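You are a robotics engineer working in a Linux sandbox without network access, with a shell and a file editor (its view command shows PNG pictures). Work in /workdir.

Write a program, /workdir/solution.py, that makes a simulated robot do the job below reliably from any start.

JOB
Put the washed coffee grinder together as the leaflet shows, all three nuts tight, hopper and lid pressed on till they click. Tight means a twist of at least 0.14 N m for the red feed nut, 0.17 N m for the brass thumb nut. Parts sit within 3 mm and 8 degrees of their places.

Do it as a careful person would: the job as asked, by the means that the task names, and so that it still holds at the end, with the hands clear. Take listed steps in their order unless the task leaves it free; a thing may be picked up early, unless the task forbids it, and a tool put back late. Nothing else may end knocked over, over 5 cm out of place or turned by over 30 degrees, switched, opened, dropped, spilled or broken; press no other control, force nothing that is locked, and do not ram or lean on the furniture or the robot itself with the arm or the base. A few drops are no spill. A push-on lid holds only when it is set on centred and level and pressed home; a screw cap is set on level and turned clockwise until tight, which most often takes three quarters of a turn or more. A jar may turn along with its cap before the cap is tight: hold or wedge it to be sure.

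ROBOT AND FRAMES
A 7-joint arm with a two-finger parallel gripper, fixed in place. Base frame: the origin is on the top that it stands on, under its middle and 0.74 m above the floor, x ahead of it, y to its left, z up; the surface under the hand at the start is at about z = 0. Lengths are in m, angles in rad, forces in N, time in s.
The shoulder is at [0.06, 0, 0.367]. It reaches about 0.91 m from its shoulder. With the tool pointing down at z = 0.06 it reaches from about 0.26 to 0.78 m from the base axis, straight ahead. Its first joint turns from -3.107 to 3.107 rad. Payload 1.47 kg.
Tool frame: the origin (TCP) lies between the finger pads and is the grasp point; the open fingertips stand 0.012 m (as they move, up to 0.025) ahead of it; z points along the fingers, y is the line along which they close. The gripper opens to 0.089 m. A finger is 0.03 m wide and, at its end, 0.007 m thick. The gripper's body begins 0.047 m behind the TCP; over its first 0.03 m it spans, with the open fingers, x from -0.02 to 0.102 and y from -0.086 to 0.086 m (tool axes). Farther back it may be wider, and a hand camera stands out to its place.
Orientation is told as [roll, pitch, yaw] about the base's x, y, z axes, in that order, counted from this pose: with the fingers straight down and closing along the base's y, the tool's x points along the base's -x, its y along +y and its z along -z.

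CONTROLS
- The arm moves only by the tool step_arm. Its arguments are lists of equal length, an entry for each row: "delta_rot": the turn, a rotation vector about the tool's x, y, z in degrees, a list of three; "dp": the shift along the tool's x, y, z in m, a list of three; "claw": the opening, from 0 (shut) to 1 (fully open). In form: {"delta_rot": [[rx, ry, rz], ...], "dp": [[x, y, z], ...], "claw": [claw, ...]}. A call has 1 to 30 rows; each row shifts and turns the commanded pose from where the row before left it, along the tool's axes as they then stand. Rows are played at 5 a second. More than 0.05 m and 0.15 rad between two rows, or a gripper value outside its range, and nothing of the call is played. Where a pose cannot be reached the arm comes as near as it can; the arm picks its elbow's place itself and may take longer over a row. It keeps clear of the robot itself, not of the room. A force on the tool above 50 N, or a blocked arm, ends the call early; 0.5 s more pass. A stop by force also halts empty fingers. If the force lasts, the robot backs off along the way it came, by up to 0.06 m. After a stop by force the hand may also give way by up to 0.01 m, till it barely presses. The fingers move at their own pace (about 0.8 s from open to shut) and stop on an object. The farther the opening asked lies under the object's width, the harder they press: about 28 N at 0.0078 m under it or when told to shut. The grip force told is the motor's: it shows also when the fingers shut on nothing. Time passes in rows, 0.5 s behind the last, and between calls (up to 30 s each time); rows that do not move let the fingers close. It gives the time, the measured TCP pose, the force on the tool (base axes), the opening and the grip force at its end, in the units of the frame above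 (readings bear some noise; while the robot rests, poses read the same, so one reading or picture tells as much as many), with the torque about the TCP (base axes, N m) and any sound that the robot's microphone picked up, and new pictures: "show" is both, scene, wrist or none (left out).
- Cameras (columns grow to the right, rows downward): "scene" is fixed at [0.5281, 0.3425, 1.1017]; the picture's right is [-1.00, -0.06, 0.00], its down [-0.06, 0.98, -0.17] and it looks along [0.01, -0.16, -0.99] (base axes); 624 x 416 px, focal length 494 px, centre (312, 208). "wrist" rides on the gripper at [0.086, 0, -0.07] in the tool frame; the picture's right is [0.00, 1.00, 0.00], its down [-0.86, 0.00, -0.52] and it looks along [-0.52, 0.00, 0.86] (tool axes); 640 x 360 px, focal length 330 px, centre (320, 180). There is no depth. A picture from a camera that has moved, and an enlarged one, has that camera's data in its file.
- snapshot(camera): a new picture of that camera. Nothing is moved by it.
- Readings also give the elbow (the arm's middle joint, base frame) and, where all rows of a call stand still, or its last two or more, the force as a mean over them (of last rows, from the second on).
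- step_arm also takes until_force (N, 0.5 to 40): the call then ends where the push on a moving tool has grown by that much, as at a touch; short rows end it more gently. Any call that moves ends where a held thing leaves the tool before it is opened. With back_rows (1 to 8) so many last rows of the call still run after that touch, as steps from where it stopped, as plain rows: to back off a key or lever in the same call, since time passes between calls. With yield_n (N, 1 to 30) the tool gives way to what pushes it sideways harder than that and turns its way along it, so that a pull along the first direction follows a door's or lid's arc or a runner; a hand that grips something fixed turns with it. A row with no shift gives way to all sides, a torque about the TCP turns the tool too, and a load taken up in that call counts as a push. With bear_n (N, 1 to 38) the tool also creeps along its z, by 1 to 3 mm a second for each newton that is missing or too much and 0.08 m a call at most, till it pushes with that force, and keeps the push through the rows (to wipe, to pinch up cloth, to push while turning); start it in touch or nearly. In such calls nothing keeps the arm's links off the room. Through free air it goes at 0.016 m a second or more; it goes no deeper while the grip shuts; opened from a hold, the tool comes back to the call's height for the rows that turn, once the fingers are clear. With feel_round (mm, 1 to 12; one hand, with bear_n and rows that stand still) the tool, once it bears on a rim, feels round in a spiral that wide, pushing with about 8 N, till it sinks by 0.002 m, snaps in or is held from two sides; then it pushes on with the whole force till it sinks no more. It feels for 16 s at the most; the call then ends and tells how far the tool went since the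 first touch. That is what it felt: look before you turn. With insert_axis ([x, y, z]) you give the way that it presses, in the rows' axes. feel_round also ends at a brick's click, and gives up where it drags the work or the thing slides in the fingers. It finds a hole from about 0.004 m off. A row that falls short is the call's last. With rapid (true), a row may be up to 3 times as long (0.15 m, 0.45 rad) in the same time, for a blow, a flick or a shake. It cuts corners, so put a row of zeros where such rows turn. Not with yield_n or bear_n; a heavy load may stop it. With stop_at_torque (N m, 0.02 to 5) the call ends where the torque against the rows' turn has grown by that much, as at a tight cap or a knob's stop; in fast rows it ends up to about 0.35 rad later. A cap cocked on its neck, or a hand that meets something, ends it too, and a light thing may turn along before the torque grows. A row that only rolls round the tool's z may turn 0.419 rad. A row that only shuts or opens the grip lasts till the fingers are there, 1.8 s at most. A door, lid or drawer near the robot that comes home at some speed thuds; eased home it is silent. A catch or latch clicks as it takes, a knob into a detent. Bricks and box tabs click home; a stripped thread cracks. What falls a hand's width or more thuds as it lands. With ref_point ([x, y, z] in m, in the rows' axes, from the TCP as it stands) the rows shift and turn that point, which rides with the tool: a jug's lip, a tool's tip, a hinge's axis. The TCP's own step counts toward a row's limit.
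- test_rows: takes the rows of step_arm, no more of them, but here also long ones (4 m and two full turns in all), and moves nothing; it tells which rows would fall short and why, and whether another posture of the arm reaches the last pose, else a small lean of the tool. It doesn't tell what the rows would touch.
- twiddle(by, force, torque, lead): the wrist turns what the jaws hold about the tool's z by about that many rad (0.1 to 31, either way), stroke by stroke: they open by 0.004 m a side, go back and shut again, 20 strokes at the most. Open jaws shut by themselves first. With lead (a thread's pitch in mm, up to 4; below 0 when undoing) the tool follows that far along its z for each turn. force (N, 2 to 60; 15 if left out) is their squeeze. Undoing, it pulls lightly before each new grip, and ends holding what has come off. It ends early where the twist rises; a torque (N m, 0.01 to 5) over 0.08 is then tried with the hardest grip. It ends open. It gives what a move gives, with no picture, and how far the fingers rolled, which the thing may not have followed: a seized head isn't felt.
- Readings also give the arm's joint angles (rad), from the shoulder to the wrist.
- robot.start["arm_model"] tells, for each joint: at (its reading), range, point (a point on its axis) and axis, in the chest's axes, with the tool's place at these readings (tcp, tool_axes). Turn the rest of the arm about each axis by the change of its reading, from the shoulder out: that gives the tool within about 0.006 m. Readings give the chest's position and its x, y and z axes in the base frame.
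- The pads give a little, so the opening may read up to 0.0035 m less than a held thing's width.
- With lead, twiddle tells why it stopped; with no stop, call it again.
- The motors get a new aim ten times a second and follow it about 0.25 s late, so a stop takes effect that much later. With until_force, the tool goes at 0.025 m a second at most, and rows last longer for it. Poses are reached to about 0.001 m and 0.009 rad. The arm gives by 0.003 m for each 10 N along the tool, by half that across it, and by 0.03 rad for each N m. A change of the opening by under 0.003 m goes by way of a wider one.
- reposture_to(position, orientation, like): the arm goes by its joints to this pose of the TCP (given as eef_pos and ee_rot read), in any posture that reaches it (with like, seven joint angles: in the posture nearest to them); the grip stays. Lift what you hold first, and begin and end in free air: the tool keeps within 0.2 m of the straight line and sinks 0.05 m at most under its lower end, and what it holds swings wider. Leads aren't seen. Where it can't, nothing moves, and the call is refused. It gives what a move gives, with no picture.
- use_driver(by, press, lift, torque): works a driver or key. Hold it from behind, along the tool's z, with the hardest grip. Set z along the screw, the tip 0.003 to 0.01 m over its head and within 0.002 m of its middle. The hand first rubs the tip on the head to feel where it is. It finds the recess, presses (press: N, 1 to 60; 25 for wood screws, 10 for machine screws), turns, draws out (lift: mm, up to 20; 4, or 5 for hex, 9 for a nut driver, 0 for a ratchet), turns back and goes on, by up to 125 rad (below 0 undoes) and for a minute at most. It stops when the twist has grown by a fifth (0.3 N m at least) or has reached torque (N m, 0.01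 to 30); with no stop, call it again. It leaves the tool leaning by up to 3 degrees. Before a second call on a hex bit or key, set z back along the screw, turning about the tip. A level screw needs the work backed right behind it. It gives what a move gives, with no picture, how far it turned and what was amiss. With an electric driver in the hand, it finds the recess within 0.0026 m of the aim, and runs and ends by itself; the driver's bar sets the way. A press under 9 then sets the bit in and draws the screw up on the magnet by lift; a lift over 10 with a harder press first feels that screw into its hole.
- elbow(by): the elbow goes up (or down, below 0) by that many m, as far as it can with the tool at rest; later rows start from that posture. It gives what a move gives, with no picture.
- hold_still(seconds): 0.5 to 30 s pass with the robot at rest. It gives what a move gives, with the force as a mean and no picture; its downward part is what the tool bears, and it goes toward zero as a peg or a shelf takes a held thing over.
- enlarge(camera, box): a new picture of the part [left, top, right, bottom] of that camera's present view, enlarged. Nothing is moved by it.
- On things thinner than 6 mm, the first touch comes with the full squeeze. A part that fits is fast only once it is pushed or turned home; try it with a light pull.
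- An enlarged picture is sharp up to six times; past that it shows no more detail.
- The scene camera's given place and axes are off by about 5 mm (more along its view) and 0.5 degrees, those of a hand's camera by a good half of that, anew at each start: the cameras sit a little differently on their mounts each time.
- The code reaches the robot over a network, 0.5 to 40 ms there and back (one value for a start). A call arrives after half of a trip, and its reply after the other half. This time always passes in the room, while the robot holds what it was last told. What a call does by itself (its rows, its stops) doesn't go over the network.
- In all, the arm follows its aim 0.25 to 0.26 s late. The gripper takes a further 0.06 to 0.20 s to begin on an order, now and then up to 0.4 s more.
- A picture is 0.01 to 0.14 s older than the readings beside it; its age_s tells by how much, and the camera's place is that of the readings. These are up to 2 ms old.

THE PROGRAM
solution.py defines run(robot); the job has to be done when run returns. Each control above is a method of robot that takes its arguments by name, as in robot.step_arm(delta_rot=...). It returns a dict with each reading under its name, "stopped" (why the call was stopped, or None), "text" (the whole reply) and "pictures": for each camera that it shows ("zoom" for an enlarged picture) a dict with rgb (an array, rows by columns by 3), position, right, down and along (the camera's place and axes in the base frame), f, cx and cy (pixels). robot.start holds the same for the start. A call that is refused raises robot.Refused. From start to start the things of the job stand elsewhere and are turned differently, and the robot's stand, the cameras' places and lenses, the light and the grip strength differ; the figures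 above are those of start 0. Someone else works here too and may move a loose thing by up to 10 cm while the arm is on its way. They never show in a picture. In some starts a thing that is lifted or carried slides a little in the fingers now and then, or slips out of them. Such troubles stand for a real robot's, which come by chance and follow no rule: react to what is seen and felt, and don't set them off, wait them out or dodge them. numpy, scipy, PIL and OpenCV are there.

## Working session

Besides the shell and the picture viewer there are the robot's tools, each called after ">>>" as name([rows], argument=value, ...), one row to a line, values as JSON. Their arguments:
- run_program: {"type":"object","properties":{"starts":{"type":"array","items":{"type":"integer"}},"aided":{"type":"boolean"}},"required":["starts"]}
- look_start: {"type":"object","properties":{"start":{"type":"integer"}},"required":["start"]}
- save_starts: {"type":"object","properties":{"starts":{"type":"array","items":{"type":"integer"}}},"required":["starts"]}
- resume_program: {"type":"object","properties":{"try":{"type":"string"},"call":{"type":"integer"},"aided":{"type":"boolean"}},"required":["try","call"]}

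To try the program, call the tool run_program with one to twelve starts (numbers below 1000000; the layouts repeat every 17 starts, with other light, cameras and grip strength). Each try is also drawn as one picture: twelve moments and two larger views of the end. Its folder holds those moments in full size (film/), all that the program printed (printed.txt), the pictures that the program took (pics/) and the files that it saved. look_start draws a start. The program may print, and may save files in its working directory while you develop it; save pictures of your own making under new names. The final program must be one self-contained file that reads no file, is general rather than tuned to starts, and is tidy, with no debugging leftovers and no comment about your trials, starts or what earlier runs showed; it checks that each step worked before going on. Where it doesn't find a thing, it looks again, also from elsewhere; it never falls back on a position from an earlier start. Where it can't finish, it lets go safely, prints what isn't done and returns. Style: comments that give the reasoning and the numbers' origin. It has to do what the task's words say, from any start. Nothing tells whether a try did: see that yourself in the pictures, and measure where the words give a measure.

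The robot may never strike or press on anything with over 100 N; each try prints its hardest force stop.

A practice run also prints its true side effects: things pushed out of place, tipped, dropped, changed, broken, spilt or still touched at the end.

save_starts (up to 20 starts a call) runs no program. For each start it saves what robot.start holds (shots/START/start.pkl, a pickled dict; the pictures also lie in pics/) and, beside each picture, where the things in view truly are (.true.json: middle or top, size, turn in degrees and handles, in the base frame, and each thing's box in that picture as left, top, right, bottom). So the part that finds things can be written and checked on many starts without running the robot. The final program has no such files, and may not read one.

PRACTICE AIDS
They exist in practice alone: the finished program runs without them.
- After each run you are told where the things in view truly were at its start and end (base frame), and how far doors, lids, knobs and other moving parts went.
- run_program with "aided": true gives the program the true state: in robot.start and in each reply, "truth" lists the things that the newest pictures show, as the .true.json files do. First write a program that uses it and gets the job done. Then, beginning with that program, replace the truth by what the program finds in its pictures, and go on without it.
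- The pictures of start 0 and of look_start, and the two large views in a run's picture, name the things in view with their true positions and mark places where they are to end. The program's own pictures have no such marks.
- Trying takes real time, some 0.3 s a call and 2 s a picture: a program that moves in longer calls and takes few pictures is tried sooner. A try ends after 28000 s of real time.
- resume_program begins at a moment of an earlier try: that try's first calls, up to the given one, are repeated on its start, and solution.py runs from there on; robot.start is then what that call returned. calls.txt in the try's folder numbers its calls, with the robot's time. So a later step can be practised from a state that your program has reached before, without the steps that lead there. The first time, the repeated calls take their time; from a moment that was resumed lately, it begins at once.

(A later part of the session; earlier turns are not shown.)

```bash
cd /workdir; grep -B12 -m1 "rows 1 of 40" runs/038_start13/log.txt | cut -c1-220; echo; grep -B8 -m1 "rows 1 of 42" runs/038_start15/log.txt | cut -c1-220; echo; tail -12 runs/038_start0/log.txt | cut -c1-220; echo;  grep -A30 "brass thumb nut: the fingers did not" runs/038_start14/log.txt | grep -v "rows 1\|swung\|  fit[0-9]" | cut -c1-200 | head -30; echo; grep -A200 "^DROP 1" runs/038_start4/log.txt | grep "^[a-zD]\|examined\|search\|PUSH" | cut -c1-160
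```

```text
DROP 1 cone burr [-0.87  6.75] {'[-296.  195. -731.] tilt 0'}
   fit24 see_on_seat share 0.25 delta [0.23 0.11 3.58] r[ 0.12 -0.12 -1.14] 
   fit25 see_on_seat share 0.32 delta [ 0.32 -0.41  8.36] r[0.5  0.28 0.7 ] 
   fit26 fit_base share 0.79 delta [ 0.16  0.16 -0.  ] r[ 0.   -0.   -0.04] 
   fit27 fit_base share 0.77 delta [ 0.03  0.02 -0.  ] r[ 0.   -0.    0.02] 
   base now [ 450.83 -167.49   -0.  ] r[  0.    -0.   -28.12]
   fit28 see_on_seat share 0.45 delta [-0.11  0.04  4.4 ] r[0.21 0.04 0.47] 
   fit29 see_on_seat share 0.33 delta [-0.45  0.31  3.95] r[-0.32  0.13  2.26] 
cone burr: it is not to be seen on its seat
   recover t268 wall 245 #212 p [ 457.8 -152.6  215.1] err [-0.1  0.   0. ] w 88.8 F [-0.4  0.   0. ] tw 1.5 lean 0.0 q7 -1.5
   swung to -0.75: -0.70 room 284 err [ 0.1 -0.2 -0.6]
   swung to 0.75: 1.74 room 157 err [-0.25 -1.08 -0.33]
   rows 1 of 40 [ 1.1   0.84  1.74  2.25 -0.03  1.56 -1.99] room 157

DROP 2 grounds sweeper [-28.73 -13.72] {'[-37.   6.  89.] tilt 24'}
grounds sweeper: dropped
   recover t359 wall 343 #264 p [ 507.4 -271.   227.5] err [-0.08 -0.13 -0.12] w 88.6 F [ 0.3  1.  -0.7] tw -0.0 lean -0.3 q7 -0.0
   REFUSED reposture_to [-0.9  -0.94 -0.64  2.55 -0.2   1.5  -1.76] [-1.1832854335856067, -0.8097926028248712, -0.4425, 2.555502965230131, -0.04017277519084467, 1.4670215069266153, -1.9691139290843753] the robot refused:
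   swung to -0.25: -0.64 room 49 err [ 0.41  1.01 -0.09]
   swung to -0.25: -0.28 room 41 err [-0.35 -0.01 -0.05]
   swung to -0.75: -0.74 room 195 err [ 0.1  0.4 -0.5]
   swung to 0.75: 1.74 room 131 err [0.  0.1 0. ]
   rows 1 of 42 [ 1.22  0.96  1.74  2.25 -0.11  1.55 -1.89] room 131

cone burr: it is not to be seen on its seat
   recover t916 wall 1039 #722 p [379.1  66.5 219.8] err [-0.22 -0.53 -0.15] w 88.7 F [ 0.  -0.1 -0.1] tw 2.2 lean 0.3 q7 -2.5
   swung to -0.50: -0.51 room 170 err [-0.3 -0.2  0.3]
   swung to 0.25: 0.24 room 257 err [-0.39  0.42 -0.37]
   swung to -0.50: -0.46 room 323 err [ 0.2 -0.5  0.3]
   REFUSED reposture_to [ 2.38 -0.18 -0.29  2.22 -0.06  1.1   0.05] [2.010008587650606, -0.1726704775646379, 0.05933333333333335, 2.217357345841269, 0.011352570010398655, 1.1014642701808506, -0.0063831663924521055] the r
   swung to 0.75: -0.29 room 268 err [0. 0. 0.]
   swung to 0.50: -0.68 room 311 err [ 0.32  0.04 -0.07]
   swung to 0.25: 0.17 room 298 err [ 0.09  0.1  -0.07]
   swung to 0.50: 0.50 room 233 err [-0.06  0.07 -0.56]
   swung to 0.25: 0.21 room 116 err [-0.6   0.06  0.03]
   examined fit48 cone burr None 2 pics [ -33.1  -134.87   15.25] on base [-206.  405.] tilt 90 foot 0.0 t1064

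brass thumb nut: the fingers did not close on it
   recover t1317 wall 1108 #854 p [416.6 -68.9 122.6] err [-1.75  1.71  1.71] w 36.9 F [-0.6 -0.4  0.1] tw -0.1 lean 0.0 q7 0.1
   examined fit116 brass thumb nut  2 pics [450.74 -11.64   9.24] on base [211. 214.] tilt 0 foot 0.0 t1339
   picked brass thumb nut t1362 wall 1143 #890 p [338.  -22.6 122.4] err [ 1.38 -0.61  1.51] w 24.9 F [ 0.3  0.  -0.6] tw 0.1 lean 0.0 q7 -0.0
     > t1370.7 z 187.9 w 31.0  {'heard': 'thud'}
DROP 3 brass thumb nut [-44.87  17.09] {'[210. 214.   8.] tilt 0', '[-155.   35.    8.] tilt 180'}
brass thumb nut: dropped
   recover t1398 wall 1214 #913 p [ 445.5 -351.6  231.7] err [ 0.25 -0.23  0.54] w 88.8 F [-0.4  0.   0. ] tw -0.0 lean -0.3 q7 0.0
   examined fit120 brass thumb nut  2 pics [ 246.45 -365.22    6.07] on base [-156.   35.] tilt 177 foot -1.3 t1415
   picked brass thumb nut t1438 wall 1256 #939 p [ 248.3 -363.7  118.3] err [ 1.33  1.95 -0.21] w 24.9 F [-0.5 -0.3  0.6] tw 0.2 lean 0.1 q7 -0.2
   in hand True moved [0.17 0.2  0.33] r[-0.03  0.17 -0.  ]
   set down tilt 180 t1471 wall 1348 #947 p [ 108.7 -417.9  118.4] err [ 0.3  0.6 -0.5] w 36.9 F [-0.4 -0.2  0.6] tw -0.0 lean 0.1 q7 -0.0
   picked brass thumb nut t1494 wall 1363 #966 p [450.1 -10.1 119.5] err [-0.26  1.54 -1.39] w 24.4 F [ 0.2  0.6 -0.3] tw 0.1 lean -0.0 q7 -0.1
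     > t1499.8 z 186.2 w 30.9  {'heard': 'thud'}
     > t1504.4 z 251.7 w 30.9  {'heard': 'thud, thud'}
DROP 4 brass thumb nut [ 0.35 -0.58] {'[  -24. -1513.  -727.] tilt 90', '[-295.   74.    8.] tilt 180', '[   78. -1050.  -727.] tilt 90'}

DROP 1 brass thumb nut [ 1.45 -2.91] {'[410.  87.   8.] tilt 0', '[-110.   -3.    8.] tilt 180'}
brass thumb nut: it is not to be seen on its seat
   examined fit89 brass thumb nut  2 pics [ 365.78 -198.84    6.32] on base [-109.   -3.] tilt 179 foot -0.6 t971
   examined fit92 brass thumb nut  2 pics [ 454.94 -244.23    6.32] on base [-174.  -79.] tilt 180 foot -0.5 t1029
   examined fit95 brass thumb nut  2 pics [ 494.84 -186.6    12.47] on base [-128. -131.] tilt 90 foot 0.0 t1092
   examined fit97 brass thumb nut  2 pics [ 497.51 -148.91    9.24] on base [ -92. -142.] tilt 0 foot 0.0 t1144
```

```bash
cd /workdir; ls; wc -l src/*.py; cat src/a_head.py src/d_arm.py
```

```text
__pycache__
dev
mont.py
old
pics
runs
shots
solution.py
src
start0
    95 src/a_head.py
   161 src/b_shapes.py
   146 src/c_parts.py
   262 src/d_arm.py
   141 src/e_sight.py
    92 src/f_room.py
   264 src/g_scan.py
    65 src/h_eyes.py
   470 src/i_job.py
   432 src/j_build.py
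   302 src/k_fit.py
  2430 total
"""Assembles the coffee grinder in the order of its leaflet."""
import contextlib
import itertools

import cv2
import numpy as np
from scipy.spatial.transform import Rotation

MM = 1e-3
QUARTER, HALF, WHOLE = np.pi / 2, np.pi, 2 * np.pi
UP = np.array([0.0, 0.0, 1.0])
CHANCE = np.random.default_rng()


class Trouble(Exception):
    """A step did not work; the message says what was seen or felt."""


class Slipped(Trouble):
    """The part has left the fingers."""


class Refusal(Trouble):
    """The robot would not do as asked, and nothing has moved."""


# ------------------------------------------------------------------ poses

def rot(vector):
    angle = norm(vector)
    x, y, z = np.asarray(vector) / max(angle, 1e-12)
    K = np.array([[0, -z, y], [z, 0, -x], [-y, x, 0]])
    return np.eye(3) + np.sin(angle) * K + (1 - np.cos(angle)) * K @ K


def rotvec(matrix):
    return Rotation.from_matrix(matrix[:3, :3]).as_rotvec()


def pose(place=(0, 0, 0), axes=np.eye(3)):
    T = np.eye(4)
    T[:3, :3], T[:3, 3] = axes, place
    return T


def flat(x, y, yaw=0.0, z=0.0):
    """The pose of something that stands upright."""
    return pose((x, y, z), rot(UP * yaw))


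def inv(T):
    return pose(-T[:3, :3].T @ T[:3, 3], T[:3, :3].T)


def apply(T, points):
    return np.asarray(points) @ T[:3, :3].T + T[:3, 3]


def shifted(T, by):
    return pose(T[:3, 3] + by, T[:3, :3])


def at_height(T, z):
    return shifted(T, UP * (z - T[2, 3]))


def yaw_of(T):
    return np.arctan2(T[1, 0], T[0, 0])


def tilt_of(T):
    return np.arccos(np.clip(T[2, 2], -1, 1))


def stands(T):
    return tilt_of(T) < 0.1


def apart(A, B):
    """The level distance between two poses."""
    return norm(A[:2, 3] - B[:2, 3])


def close(A, B, shift, turn):
    return norm((A - B)[:3, 3]) < shift and norm(rotvec(inv(A) @ B)) < turn


def wrap(angle, period=2 * np.pi):
    return (angle + period / 2) % period - period / 2


def norm(v):
    return float(np.linalg.norm(v))


# -------------------------------------------------------------------- arm

SHOULDER = np.array([0.06, 0.0, 0.367])
HAND_DOWN = np.diag([1.0, -1.0, -1.0])  # fingers down, camera towards +x
ZERO_TURN = np.diag([-1.0, 1.0, -1.0])  # tool axes at roll = pitch = yaw = 0
FULL_WIDTH = 0.089
MAX_TWIST = 2.3  # the last joint ends at 3.1 rad, and the elbow's swing takes up to 0.7
# Past a quarter turn of the third joint, the upper arm tips over backwards as
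# the hand goes out, and the elbow cannot come up again.
MAX_SWING = 0.85
MAX_RECLINE = 0.92  # with the upper arm farther back, the forearm folds onto the shoulder
ROW_SHIFT, ROW_TURN = 0.045, 0.14  # just under what a row allows
LEVER = 0.3  # about a link's length: it weighs a turn against a shift


def hand(place, heading, lean=0.0):
    """A tool pose: the camera's side faces the heading, and with a lean
    above 0 the fingers point towards that side."""
    return pose(place, rot(UP * heading) @ HAND_DOWN @ rot([0, lean, 0]))


def stance(T):
    """A tool pose as the arm sees it: bearing, radius, height, the twist of
    the wrist, and the lean about the tool's x and y."""
    x, y, z = T[:3, 3]
    bearing = np.arctan2(y, x - SHOULDER[0])
    down = T[:3, :3].T @ -UP
    axis = np.cross(down, UP)
    lean = axis * np.arctan2(norm(axis), down[2]) / max(norm(axis), 1e-12)
    heading = yaw_of(T[:3, :3] @ rot(lean).T)
    return np.array([bearing, np.hypot(x - SHOULDER[0], y), z,
                     wrap(heading - bearing), lean[0], lean[1]])


def from_stance(s):
    bearing, radius, z, twist = s[:4]
    place = (SHOULDER[0] + radius * np.cos(bearing), radius * np.sin(bearing), z)
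    return hand(place, bearing + twist) @ pose(axes=rot([s[4], s[5], 0]))


def arc(A, B):
    """Rows from A to B round the shoulder, never winding the wrist past its stop."""
    a, b = stance(A), stance(B)
    d = b - a
    shift = norm([d[0] * max(a[1], b[1]), d[1], d[2]])
    turn = abs(d[0] + d[3]) + norm(d[4:])
    n = int(np.ceil(max(shift / ROW_SHIFT, turn / ROW_TURN, abs(d[3]) / 0.25, 1e-6)))
    return [from_stance(a + d * k / n) for k in range(1, n + 1)]


def straight(A, B, step=ROW_SHIFT):
    shift, turn = B[:3, 3] - A[:3, 3], rotvec(inv(A) @ B)
    n = int(np.ceil(max(norm(shift) / step, norm(turn) / ROW_TURN, 1e-6)))
    return [pose(A[:3, 3] + shift * k / n, A[:3, :3] @ rot(turn * k / n))
            for k in range(1, n + 1)]


def tip_reach(width):
    """How far the fingertips stand ahead of the TCP. They swing on 55 mm
    links, from 12 mm when open to 25 mm when nearly shut."""
    out = 0.0355 - (FULL_WIDTH - width) / 2
    return np.sqrt(0.055 ** 2 - out ** 2) - 0.030


class Chain:
    """The arm's joints, and its links as balls."""
    # For the links after joints 2 to 6: x, y, z and radius in mm, in the base
    # frame with all joints at zero, from the arm's outline in scene pictures.
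    LINKS = [[(60, 65, 470, 48), (60, 0, 550, 48)],
             [(112, 25, 660, 48), (60, 0, 600, 46)],
             [(112, -70, 660, 52), (50, -65, 690, 48), (40, -62, 735, 46), (35, 0, 810, 44)],
             [(35, 0, 850, 42), (35, -55, 910, 35), (35, -62, 1002, 36)],
             [(35, 15, 1002, 54), (-41, 0, 990, 45), (-41, 0, 1060, 42)]]

    def __init__(self, start):
        model = start["arm_model"]
        chest = pose(start["chest position"], np.array(start["chest axes"]).T)
        self.at, self.range = np.array(model["at"]), np.array(model["range"])
        self.points = apply(chest, model["point"])
        self.axes = np.array([chest[:3, :3] @ a / norm(a) for a in model["axis"]])
        self.tool = chest @ pose(model["tcp"], np.array(model["tool_axes"]).T)
        self.links = [np.c_[apply(inv(T), link[:, :3]), link[:, 3]] for T, link in zip(
            self.frames(np.zeros(7))[1:], (np.array(link) * MM for link in self.LINKS))]

    def frames(self, q):
        """How each link has moved since the model was given."""
        frames = [np.eye(4)]
        for point, axis, angle in zip(self.points, self.axes, q - self.at):
            R = rot(axis * angle)
            frames.append(frames[-1] @ pose(point - R @ point, R))
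        return np.array(frames[1:])

    def balls(self, q):
        return np.vstack([np.c_[apply(T, link[:, :3]), link[:, 3]]
                          for T, link in zip(self.frames(q)[1:], self.links)])

    def motion(self, q):
        """The tool's pose, and its Jacobian with the turns weighed by LEVER."""
        frames = self.frames(q)
        T, turns = frames[-1] @ self.tool, frames[:, :3, :3]
        axes = (turns @ self.axes[..., None])[..., 0]
        points = (turns @ self.points[..., None])[..., 0] + frames[:, :3, 3]
        return T, np.vstack([np.cross(axes, T[:3, 3] - points).T, LEVER * axes.T])

    def is_nimble(self, q):
        """With the hand in line with the forearm, the tool hardly follows sideways.
        Elsewhere a radian of the joints moves it by 50 mm or more, whichever way."""
        return np.linalg.svd(self.motion(q)[1], compute_uv=False)[-1] > 0.028

    def solve(self, goal, q, swings):
        """Joint angles for the pose, by the smallest steps from q, or None. The
        joints' ends are spared, and the elbow is never quite straight."""
        low, high = self.range[:, 0] + 0.05, self.range[:, 1] - 0.05
        low[3] = 0.55
        for _ in range(25):
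            T, J = self.motion(q)
            error = np.r_[goal[:3, 3] - T[:3, 3], LEVER * rotvec(goal @ inv(T))]
            if norm(error) < 0.5 * MM:
                return q
            J[:, 2] *= swings
            step = np.linalg.solve(J.T @ J + 1e-4 * np.eye(7), J.T @ error)
            q = np.clip(q + step * min(1, 0.4 / np.abs(step).max()), low, high)
        return None

    def posture(self, goal, swing=0.0):
        """Elbow-up joint angles for the pose, with the third joint at swing."""
        bearing, _, _, twist = stance(goal)[:4]
        return self.solve(goal, np.array([bearing - swing, 0.3, swing, 1.8, 0, 1, -twist]), False)

    def follow(self, path, q, swings):
        """The joint angles along the poses, as far as they can be followed. With the
        third joint free to swing, they are within 0.03 rad of those that the robot takes."""
        postures = []
        for T in path:
            if q is None or (q := self.solve(T, q, swings)) is None or abs(q[2]) > MAX_SWING:
                break
            postures.append(q)
        return postures


class Arm:
    """The robot's controls, in poses of the base frame."""

    def __init__(self, robot):
        self.robot, self.chain, self.heard = robot, Chain(robot.start), ""
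        self.note(robot.start)
        self.aim, self.opening = self.tool, FULL_WIDTH

    def note(self, reply):
        turn = Rotation.from_euler("xyz", reply["ee_rot"]).as_matrix()
        self.tool = pose(reply["eef_pos"], turn @ ZERO_TURN)
        self.width, self.joints = reply["width"], np.array(reply["joint angles"])
        self.force = np.array(reply.get("mean force", reply["force"]))
        self.torque = np.array(reply["wrist_torque"])
        self.stopped = reply.get("stopped") or ""
        self.heard += reply.get("heard", "")
        self.reply = reply

    def call(self, control, **arguments):
        try:
            self.note(getattr(self.robot, control)(**arguments))
        except self.robot.Refused as refusal:
            raise Refusal("the robot refused: %s" % refusal) from None
        if "left the tool" in self.stopped:
            self.aim = self.tool
            raise Slipped("it has slipped out of the fingers")

    def special(self, control, **arguments):
        """A control that moves the arm by itself, and leaves its aim where it ends."""
        self.call(control, **arguments)
        self.aim = self.tool

    def catches(self):
        """How many catches hold: they snap as they take, and pop as they let go."""
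        return self.heard.count("snap") - self.heard.count("pop")

    def rest(self):
        self.call("hold_still", seconds=0.5)

    def can_play(self, path):
        """Asks the robot, which alone knows where it would be in its own way."""
        every = 1 + len(path) // 30
        try:
            return "would fall short" not in self.robot.test_rows(
                **self.rows(path[::-every][::-1]))
        except self.robot.Refused:
            return False

    def rows(self, path):
        steps = [inv(A) @ B for A, B in zip([self.aim] + path, path)]
        return dict(delta_rot=[np.degrees(rotvec(S)).tolist() for S in steps],
                    dp=[S[:3, 3].tolist() for S in steps],
                    claw=[self.opening / FULL_WIDTH] * len(steps))

    def is_at(self, goal):
        # Pressing, the tool stays behind its aim by up to 1 mm for each newton.
        return close(goal, self.tool, (6 + norm(self.force)) * MM, 0.04)

    def play(self, path, **options):
        """Plays the poses as rows. Tells whether the tool got to the last one."""
        for k in range(0, len(path), 30):
            part = path[k:k + 30]
            self.call("step_arm", **self.rows(part), show="none", **options)
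            if (not self.stopped and not self.is_at(part[-1]) and norm(self.force) < 5
                    and close(part[-1], self.tool, 0.025, 0.1)):
                # Rows are steps, so errors add up on a long way: one more makes them good.
                self.aim = self.tool
                self.call("step_arm", **self.rows(part[-1:] * 2), show="none", **options)
            # The aim stays as commanded, unless the call was cut short.
            if self.stopped or not self.is_at(part[-1]):
                self.aim = self.tool
                return False
            self.aim = part[-1]
        return True

    def move(self, goal, step=ROW_SHIFT, **options):
        return self.play(straight(self.aim, goal, step), **options)

    def lower(self, z, force=5.0, step=2 * MM):
        """Straight down to that height or to a touch; tells whether it touched."""
        goal = at_height(self.aim, z)
        touched = not self.move(goal, step, until_force=force)
        if touched and apart(goal, self.tool) < 3 * MM:
            self.aim = at_height(goal, self.tool[2, 3])  # a touch leaves the aim on its line
        return touched

    def settle(self, goal):
        """The joints stick by up to 1 mm, so aim past the goal by what is missing.
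        Tells whether the tool ends near it."""
        for _ in range(4):
            shift, turn = (goal - self.tool)[:3, 3], rotvec(goal @ inv(self.tool))
            if norm(shift[:2]) < 0.35 * MM and abs(shift[2]) < MM and norm(turn) < 0.006:
                break
            self.move(pose(self.aim[:3, 3] + 0.7 * shift, rot(0.7 * turn) @ self.aim[:3, :3]))
        return close(goal, self.tool, 3 * MM, 0.03)

    def reposture(self, goal, joints):
        angles = Rotation.from_matrix(goal[:3, :3] @ ZERO_TURN).as_euler("xyz")
        self.special("reposture_to", position=goal[:3, 3].tolist(), orientation=angles.tolist(),
                     like=joints.tolist())

    def swing_elbow(self, swing):
        """Turns the third joint towards that angle with the hand in its place. The
        joints move straight there, so steps of 0.35 rad keep it within 6 mm."""
        here, now = self.aim, self.joints[2]
        with contextlib.suppress(Refusal):
            for angle in np.linspace(now, swing, int(abs(swing - now) / 0.35) + 2)[1:]:
                joints = self.chain.posture(here, angle)
                if joints is None or np.abs(joints - self.joints).max() > 1.2:
                    return  # the wrist would have to flip over
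                self.reposture(here, joints)

    def unwind(self, joint):
        """Rolls the hand till the last joint is back at that angle."""
        by = joint - self.joints[6]
        rows = int(abs(by) / 0.4) + 1
        self.play([self.aim @ flat(0, 0, by * k / rows) for k in range(1, rows + 1)])

    def grip(self, opening):
        self.opening = float(np.clip(opening, 0, FULL_WIDTH))
        self.play([self.aim] * 4)
```

```bash
cd /workdir; cat src/i_job.py
```

```text
# -------------------------------------------------------------- workplace

HIGH = 0.37  # a TCP height that clears the leaflet with any part in hand
PLAIN = 0.65  # the leaflet scores less only where little of it shows
SURE = 0.55  # share of edges found: 0.7 or more if a part is there, under 0.4 if not
SCENE_ERROR = 0.035  # three times what 5 mm and half a degree make, 1.1 m from that camera
# The hand camera's mount is told to about 3 mm across its view, 7 along it and 6 mrad.
MOUNT_GIVE = np.array([3 * MM, 3 * MM, 7 * MM, 0.006, 0.006, 0.006])


class Thing:
    """A part at a pose. One that is in doubt may lie quite another way."""

    def __init__(self, kind, T, grip=None, doubt=False):
        self.kind, self.pose, self.grip, self.doubt = kind, T, grip, doubt
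        self.measured = False  # from close by

    def points(self):
        return apply(self.pose, self.kind.shape.points)

    def on_table(self):
        """Whether it stands upright on the table."""
        return stands(self.pose) and self.pose[2, 3] < 0.01

    def balls(self):
        return np.pad(self.points()[::3], [(0, 0), (0, 1)])


def best_fit(shape, guesses, pictures, give, **options):
    """The pose and the share of found edges for the guess that fits best."""
    return max((fit(shape, T, pictures, give, **options)[:2] for T in guesses),
               key=lambda result: result[1])


class Workplace:
    """Knows what stands where, and moves the hand among it."""

    def __init__(self, robot):
        self.arm = Arm(robot)
        self.eyes = Eyes(robot, self.arm)
        self.leaflet = self.base = None
        self.leaflet_score = 0.5  # the least that counts as a find
        self.loose, self.fitted = [], []  # the poses of fitted parts are on the base
        self.held = None  # its pose is in the tool frame
        self.lost = {}  # for a kind of which a part went astray: where that was
        self.afar = {}  # for each thing: whether its pose is from the scene camera
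        self.table = np.zeros((0, 3))  # the corners of as much of it as has been seen
        self.lengthwise = 0.0  # the heading of its longest side

    # ---- moving

    def grinder(self):
        if self.base is None:
            return []
        return [(BASE, self.base)] + [(t.kind.shape, self.base @ t.pose) for t in self.fitted]

    def standing(self, *but):
        things = [(t.kind.shape, t.pose) for t in self.loose if t not in but]
        return things + self.grinder() + [(LEAFLET, self.leaflet)] * (self.leaflet is not None)

    def walls(self):
        """The table stands against a wall, behind the leaflet. Till that has
        been found, there may be one on either long side."""
        if self.leaflet is None:
            yaws, inside = self.lengthwise + np.array([0, HALF]), self.table
        else:
            yaws = [yaw_of(self.leaflet) + wrap(self.lengthwise - yaw_of(self.leaflet), QUARTER)]
            inside = np.vstack([self.table, apply(self.leaflet, LEAFLET.points)])
        backs = [(W, apply(inv(W), inside)[:, 1].max()) for W in (flat(0, 0, yaw) for yaw in yaws)]
        # The robot's stand takes up 0.2 m in any case.
        return [Block(W, (-3, max(back, 0.2), -1), (3, 3, 2)) for W, back in backs]

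    def ground(self):
        """Points 20 mm apart that lie 70 mm or more inside the table."""
        outline = self.table[:, :2].astype(np.float32)
        xs, ys = (np.arange(lo, hi, 0.02) for lo, hi in zip(outline.min(0), outline.max(0)))
        return np.array([(x, y, 0) for x in xs for y in ys
                         if cv2.pointPolygonTest(outline, (float(x), float(y)), True) > 0.07])

    def obstacles(self, *but):
        return self.walls() + [b for shape, T in self.standing(*but) for b in blocks_of(shape, T)]

    def blocks(self, *but):
        return STAND + self.obstacles(*but)

    def arm_room(self, postures):
        """The least gap between the arm's links and the room."""
        balls = np.vstack([self.arm.chain.balls(q) for q in postures])
        return min((block.distance(balls[:, :3]) - balls[:, 3]).min()
                   for block in self.obstacles() + [TABLE] if block.top > 0.05 or block is TABLE)

    def reaches(self, path, spare=1.0):
        """Whether the arm can follow the poses nimbly, with its links 20 mm clear,
        its elbow 0.1 rad short of its end and its upper arm 0.2 rad short of where
        it is in its own way. The way to a pose chosen so makes do with less to spare."""
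        chain = self.arm.chain
        postures = chain.follow(path, chain.posture(path[0]), swings=False)
        return (len(postures) == len(path) and (spare < 1 or all(map(chain.is_nimble, postures)))
                and max(q[3] for q in postures) < chain.range[3, 1] - 0.1 * spare
                and min(q[1] for q in postures) > 0.2 * spare - MAX_RECLINE
                and max(abs(stance(T)[3]) for T in path) < MAX_TWIST + 0.3
                and self.arm_room(postures) > 0.02 * spare)

    def route(self, goal):
        """Up, round and down, no higher than it takes to pass 20 mm clear.
        Close to the shoulder the arm cannot lift straight, so up may be outward too."""
        start, near = self.arm.aim, self.obstacles()
        balls = hand_balls(max(self.arm.width, self.arm.opening * (self.held is None)))
        if self.held:
            balls = np.vstack([balls, self.held.balls()])
        blocks = near + [CLUTTER]
        if self.base is not None:
            # The base may have been moved by 0.1 m too; its studs are cleared by 8 mm.
            blocks.append(Block(self.base, (-0.17, -0.11, 0), (0.17, 0.11, BASE.height - 0.012)))
        # Closer than 10 mm to the stand only where the way begins or ends as close.
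        least = min(clearance([start, goal], balls, STAND) - 2 * MM, 0.01)
        lowest = HIGH if self.leaflet is None else min(start[2, 3], goal[2, 3])
        heights = np.r_[np.arange(lowest, HIGH, 0.015), HIGH]
        for outward, z in itertools.product((0, 0.03, 0.07), heights):
            up, over = (at_height(T, max(z, T[2, 3])) for T in (start, goal))
            up = from_stance(stance(up) + [0, outward, 0, 0, 0, 0])
            rise, across = straight(start, up, 0.02 if outward else ROW_SHIFT), arc(up, over)
            if (clearance([up] + across, balls, blocks) > 0.02
                    and clearance(across, balls, STAND) > least
                    and (not outward or clearance(rise, balls, near) > 8 * MM)):
                # Rows that stand still keep the lagging arm from cutting corners.
                path = rise + [up] + across + [over] + straight(over, goal)
                if self.reaches(path, spare=0.4):
                    return path
        return None

    def can_go(self, goal, *then):
        route = self.route(goal)
        return route is not None and self.arm.can_play(route + list(then))

    def mind_elbow(self, path):
        """The robot shares each turn between its first and third joints, so the
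        elbow drifts aside. It is set back where the drift would pass 0.5 rad, or
        swung to where it stays 40 mm clear. Returns how many rows that will do for."""
        arm, chain = self.arm, self.arm.chain

        def cost(q):
            postures = chain.follow(path, q, swings=True)
            if not postures:
                return 1.0
            drift = abs(postures[-1][2]) + 1 - len(postures) / len(path)
            return max(0.04 - self.arm_room(postures), 0) + 0.02 * drift

        as_it_is = cost(arm.joints) - 0.01
        if as_it_is > 0:
            least, swing = min((cost(chain.posture(arm.aim, swing)) + 0.005 * abs(swing), swing)
                               for swing in np.arange(-0.75, 0.8, 0.25))
            if least < as_it_is + 0.005:
                arm.swing_elbow(swing)
        return self.safe_rows(path)

    def safe_rows(self, path):
        """How many of the rows the arm can take with its links sure to stay clear.
        Each row may leave the elbow another 8 mm from where it is expected."""
        q = self.arm.joints
        least = min(self.arm_room([q]) - MM, 4 * MM)
        for k, T in enumerate(path):
            q = self.arm.chain.solve(T, q, swings=True)
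            if q is not None and self.arm_room([q]) < least + min(8 * MM * k, 0.12):
                return k
            if q is None or abs(q[2]) > MAX_SWING:
                return max(k, 1)
        return len(path)

    def go(self, goal, then=None):
        """Takes the hand to the goal, and readies the elbow for a move on from there."""
        arm, near = self.arm, close(self.arm.aim, goal, 0.012, 0.1)
        path = straight(arm.aim, goal) if near else self.route(goal)
        if path is None:
            raise Trouble("there is no clear way for the hand")
        while path:
            rows = len(path) if near else self.mind_elbow(path)
            if not rows:
                raise Trouble("the arm has no room to go on")
            if not arm.play(straight(arm.aim, path[0]) + path[1:rows]):
                raise Trouble("the hand did not get there: %s" % (arm.stopped or "it fell short"))
            path = path[rows:]
        if then is not None:
            self.mind_elbow(straight(goal, then, 0.02))
        if not close(arm.aim, arm.tool, 1.5 * MM, 0.012):
            arm.aim = arm.tool  # touches shift the robot's own aim a little; follow it

    def unfold(self):
        """Brings the arm into its elbow-up posture, high over the table."""
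        arm = self.arm
        arm.move(at_height(arm.aim, max(HIGH, arm.aim[2, 3])))
        goal = from_stance([stance(arm.aim)[0], 0.31, HIGH, 0, 0, 0])
        arm.reposture(goal, arm.chain.posture(goal))

    def view_pose(self, target, distance, twist, lean):
        """A tool pose from which the hand camera looks at the target, or None."""
        T = hand(target, stance(pose(target, HAND_DOWN))[0] + twist, lean)
        camera = T @ self.eyes.mount
        T = shifted(T, target - camera[:3, 3] - distance * camera[:3, 2])
        if self.reaches([T]) and clearance([T], hand_balls(FULL_WIDTH), self.blocks()) > 0.022:
            return T
        return None

    def viewpoints(self, target, distance):
        """Takes the hand camera to one side of the target after another, some 25
        degrees apart at least. The steepest view comes first."""
        taken = []
        for farther, lean, twist in itertools.product(
                (0, 0.08), (0.3, 0, 0.6, 0.9, -0.3, 1.2), (0, 1.5, -1.5, 0.8, -0.8, 2.2, -2.2)):
            goal = self.view_pose(target, distance + farther, twist, lean)
            if goal is None:
                continue
            along, eye = (goal @ self.eyes.mount)[:3, 2:].T
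            before = target - 0.02 * along  # the target itself may lie within a stud
            hidden = any(shape.hides(apply(inv(T), [before]), apply(inv(T), eye))[0]
                         for shape, T in self.standing() if shape in (BASE, LEAFLET))
            if not hidden and all(along @ other < 0.9 for other in taken) and self.can_go(goal):
                taken.append(along)
                self.go(goal)
                if self.held is None and self.arm.opening < FULL_WIDTH:
                    self.arm.grip(FULL_WIDTH)  # out of the camera's way
                yield

    def close_ups(self, target, radius, count=2):
        """Pictures of all within that radius of the target, from different sides."""
        around = target + radius * np.vstack([np.eye(3), -np.eye(3)])
        sides = itertools.islice(self.viewpoints(target, 0.19 + radius / 2), count)
        return [self.eyes.hand_view(around) for _ in sides]

    def views(self, around):
        """Pictures of the table from both cameras, spreading out from that point.
        The arm hides another part of it from the scene camera each time."""
        left = [p for p in self.ground() if 0.25 < norm(p[:2] - SHOULDER[:2]) < 0.75]
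        point, distance = around * [1, 1, 0] + 0.01 * UP, 0.3
        while point is not None:
            for _ in itertools.islice(self.viewpoints(point, distance), 2 if distance < 0.4 else 1):
                yield self.eyes.hand_view()
                yield self.eyes.scene_view()
            point, distance = min(left, key=lambda p: norm((p - around)[:2]), default=None), 0.47
            left = [p for p in left if norm(p - point) > 0.2]

    # ---- looking

    def note_table(self, view):
        """Widens the table's outline by what a scene picture shows of it."""
        hull = cv2.convexHull(cv2.findNonZero(view.table.astype(np.uint8)))
        corners = view.on_level(cv2.approxPolyDP(hull, 3, True)[:, 0].astype(float))
        if not len(self.table):
            # Sides along the picture's border are not the table's.
            sides = [b - a for a, b in zip(corners, np.roll(corners, 1, 0))
                     if view.source.shows(view.source.pixels((a + b) / 2), 15)]
            self.lengthwise = np.arctan2(*max(sides, key=norm)[1::-1])
        corners = np.vstack([self.table, corners])
        outermost = cv2.convexHull(corners[:, :2].astype(np.float32), returnPoints=False)
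        self.table = corners[outermost[:, 0]]

    def take_in(self, picture, within=None, sought=None):
        """Notes what the picture shows of the things that stand on the table.
        New ones of the sought kind are left to the caller."""
        view, afar = TopView(picture), not picture.in_front
        if afar:
            self.note_table(view)
        if self.leaflet_score < PLAIN:
            score, T = view.find_leaflet()
            if score > self.leaflet_score:
                self.leaflet_score, self.leaflet, self.afar[LEAFLET] = score, T, afar
        done = [t.kind for t in self.fitted + [self.held] if t]
        kinds = [k for k in STEPS if done.count(k) < len(k.seats)]
        upright = [t for t in self.loose if t.on_table()]
        seen = []
        for score, kind, T in view.find(kinds + [GRINDER] * (self.base is None),
                                        self.standing(*upright), within):
            if kind is GRINDER:
                self.base, self.afar[BASE] = T if self.base is None else self.base, afar
                continue
            others = sorted((t for t in upright if t.kind is kind and t not in seen),
                            key=lambda t: apart(t.pose, T))
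            if others and apart(others[0].pose, T) < SCENE_ERROR:
                thing = others[0]
                if thing.measured and apart(thing.pose, T) < 0.01:
                    T = thing.pose
            elif ([t.kind for t in self.loose] + done).count(kind) < len(kind.seats):
                if kind is sought:
                    continue
                thing = Thing(kind, T, doubt=kind in self.lost)
                self.loose.append(thing)
            elif others and score > 0.7 and apart(others[0].pose, T) < 0.13:
                thing = others[0]  # someone has moved it
            else:
                continue
            thing.pose, self.afar[thing] = T, afar
            seen.append(thing)
        return view

    def survey(self):
        self.take_in(self.eyes.scene_view())
        views = self.views(self.arm.tool[:3, 3])
        parts = sum(len(kind.seats) for kind in STEPS)
        while self.base is None or self.leaflet_score < PLAIN or len(self.loose) < parts:
            picture = next(views, None)
            if picture is None:
                break  # parts are looked for again when their turn comes
            self.take_in(picture)
        if self.base is None or self.leaflet is None:
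            raise Trouble("the base and the leaflet are not both to be seen")

    def find_base(self):
        """Finds the base in the hand camera's view, roughly, whatever is on it."""
        for _ in itertools.islice(self.viewpoints(self.base[:3, 3] + 0.15 * UP, 0.3), 4):
            picture = self.eyes.hand_view()
            view = TopView(picture)
            guesses = [view.try_kind(GRINDER, np.eye(4), u, v)[1] for u, v, radius in view.spots()
                       if radius > 35 and apart(pose(view.on_level((u, v))), self.base) < 0.22]
            T, share = max((self.fit_base([picture], T, 5 * MM) for T in guesses + [self.base]),
                           key=lambda result: result[1])
            if share > 0.5:
                self.base = T
                return
        raise Trouble("the base is not to be seen near where it was")

    def calibrate(self):
        """Corrects the hand camera's mount, and with that the scene camera's place."""
        rough = self.base
        if not any(self.measure_mount() for _ in range(3)):
            raise Trouble("the views of the base do not agree")
        # All else that the scene camera showed is off by as much as the base was,
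        # unless that is more than the camera's error and the base has been moved.
        if self.afar[BASE] and apart(rough, self.base) < SCENE_ERROR:
            error = self.eyes.scene_error = (rough - self.base)[:3, 3]
            self.table -= error
            self.leaflet = shifted(self.leaflet, -error * self.afar[LEAFLET])
            for thing in self.loose:
                thing.pose = shifted(thing.pose, -error * self.afar[thing])

    def measure_mount(self):
        """Looks at the base from several sides. Only the camera's true mount makes
        these views agree, so they fix both that and the base. Tells whether they do."""
        self.eyes.mount, pictures = self.eyes.told, []
        self.find_base()
        for twist, lean in ((0, 0.35), (2.1, 0), (-2.1, 0)):
            goals = (self.view_pose(apply(self.base, (0, 0, 0.09)), distance, twist, lean)
                     for distance in (0.2, 0.24, 0.28))
            goal = next((T for T in goals if T is not None and self.can_go(T)), None)
            if goal is not None:
                self.go(goal)
                pictures.append(self.eyes.hand_view(apply(self.base, np.vstack(BASE.lumps[1:]))))
        self.guess_mount(pictures)
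        self.fit_mount(pictures, 2.5 * MM)
        # With the shaft where a held part will be, errors cancel just there.
        for twist in (-2.3, -0.8, 0.8, 2.3):
            goal = hand(apply(self.base, (0, 0, 0.165)), stance(self.base)[0] + twist)
            gap = clearance([goal], hand_balls(FULL_WIDTH), self.blocks())
            if gap > 0.01 and self.can_go(goal):
                self.go(goal)
                pictures.append(self.eyes.hand_view(
                    apply(self.base, np.vstack([BASE.lumps[1], BASE.lumps[4]]))))
                self.fit_mount(pictures, 2.5 * MM)
        return len(pictures) > 3 and self.fit_mount(pictures, 1.5 * MM) > SURE

    def correct_mount(self, change, pictures):
        self.eyes.mount = self.eyes.mount @ change
        for picture in pictures:
            picture.camera = picture.tool @ self.eyes.mount

    def guess_mount(self, pictures):
        """A fit finds edges from 4 mm off only, so each picture is first searched
        alone. It shows the base shifted by as much as the mount is, the other way."""
        steps = np.arange(-12, 13, 4) * MM
        guesses = [shifted(self.base, (x, y, 0)) for x in steps for y in steps]
        rows = [np.c_[np.zeros((3, 2)), np.diag(MM / MOUNT_GIVE[:3]), np.zeros(3)]]
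        for picture in pictures:
            T, _ = best_fit(BASE, guesses, [picture], [5 * MM] * 3 + [0, 0, 0.03], reach=4 * MM)
            rows.append(np.c_[np.eye(3, 2), -picture.camera[:3, :3], (T - self.base)[:3, 3]])
        rows = np.vstack(rows)
        x, y, *shift = np.linalg.lstsq(rows[:, :5], rows[:, 5], rcond=None)[0]
        self.base = shifted(self.base, (x, y, 0))
        self.correct_mount(pose(shift), pictures)

    def fit_mount(self, pictures, reach):
        self.base, share, change = fit(BASE, self.base, pictures, [3 * MM, 3 * MM, 0, 0, 0, 0.03],
                                       reach=reach, camera_give=MOUNT_GIVE)
        self.correct_mount(change, pictures)
        return share

    def fit_base(self, pictures, guess, reach=3 * MM):
        """The base's pose and the share of its edges found, past all that is on it."""
        for picture in pictures if self.held else []:
            picture.in_front[2:] = [(self.held.kind.shape, picture.tool @ self.held.pose)]
        return fit(BASE, guess, pictures, [reach, reach, 0, 0, 0, 10 * reach], reach=reach,
                   blockers=[(t.kind.shape, guess @ t.pose) for t in self.fitted])[:2]

    def base_stayed(self):
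        """Checks the base from where the hand is. With much of it hidden, that
        is good to 1.3 mm and 0.025 rad only."""
        T, share = self.fit_base([self.eyes.hand_view()], self.base)
        slack = np.interp(share, (0.6, 0.85), (2.0, 1.0))
        return share > 0.45 and close(T, self.base, slack * MM, slack * 0.016)

    def measure_base(self):
        """Measures the base anew from three sides, after a search if need be."""
        for search in (False, True):
            if search:
                self.find_base()
            pictures = self.close_ups(self.base[:3, 3] + 0.145 * UP, 0.08, 3)
            T, share = self.fit_base(pictures, self.base)
            if share > 0.5:
                self.base = self.fit_base(pictures, T, 1.5 * MM)[0]
                return
        raise Trouble("the base cannot be measured")

    def examine(self, kind, *guesses):
        """Finds out how a part lies that may have fallen, and notes it. Returns
        it, or None if close pictures from two sides do not show it."""
        shape, guesses = kind.shape, list(guesses)
        middle, on_table = apply(guesses[0], shape.weight), foot_of(shape, guesses[0]) < 0.025
        pictures = self.close_ups(middle, shape.radius + 0.035)

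        def tried(T):
            # It may lean on something, or rest a little otherwise than reckoned.
            T, share, _ = fit(shape, T, pictures, [3 * MM, 3 * MM, MM, 0.04, 0.04, 0.15],
                              blockers=self.standing(), reach=2.5 * MM)
            # From above, a nut upside down is much like an upright one sunk by 5 mm.
            afloat = min(abs(foot_of(shape, T)) / (4 * MM), 1) * on_table
            return share * (1 - sunk(shape, T, self.grinder())) - afloat / 4, share, T

        for view in map(TopView, pictures if on_table else []):
            expected = view.pixels(middle)
            u, v = next((spot[:2] for spot in view.spots()
                         if norm(spot[:2] - expected) < 15 + shape.radius / MM / 2), expected)
            guesses += [view.try_kind(kind, rest, u, v)[1] for rest in kind.rests]
        worth, share, T = max(map(tried, guesses), key=lambda one: one[0])
        if worth < 0.75 and on_table:
            middle = pose(apply(T, shape.weight))
            guesses = [set_on(shape, middle @ pose(axes=rot([x, y, 0])) @ inv(middle) @ T)
                       for x, y in itertools.product((0, -0.15, 0.15, -0.3, 0.3), repeat=2)]
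            worth, share, T = max(map(tried, [T] + guesses), key=lambda one: one[0])
        if share < SURE:
            return None
        if shape in REVERSIBLE and T[2, 2] < -0.5:
            T = T @ pose((0, 0, shape.height), HAND_DOWN)
        thing = Thing(kind, flat(*T[:2, 3], yaw_of(T)) if stands(T) and T[2, 3] < 0.01 else T)
        thing.measured = True
        self.loose.append(thing)
        return thing

    def finds_on_table(self, kind):
        for picture in self.views(self.lost.get(kind, self.arm.tool[:3, 3])):
            view = self.take_in(picture, sought=kind)
            yield from ([T] for _, _, T in view.find([kind], self.standing(), fallen=True))

    def finds_on_grinder(self, kind):
        top = max(apply(T, shape.points)[:, 2].max() for shape, T in self.grinder())
        pictures = self.close_ups(self.base[:3, 3] + (top - 0.02) * UP, 0.09, 3)
        found = search(kind, pictures, self.grinder(), self.base,
                       (-0.08, -0.05, 0.07), (0.08, 0.06, top))
        for worth, T in found:
            if worth > 0.15:
                yield [T] + [other for _, other in found if apart(T, other) < 0.015]

    def look_for(self, kind):
        """Finds a part that is not where it was, however it lies."""
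        tried = []
        for guesses in itertools.chain(self.finds_on_table(kind), self.finds_on_grinder(kind)):
            if all(norm(guesses[0][:3, 3] - place) > 0.015 for place in tried):
                tried.append(guesses[0][:3, 3])
                if self.examine(kind, *guesses) is not None:
                    return
        raise Trouble("the %s is nowhere to be seen" % kind.name)
```

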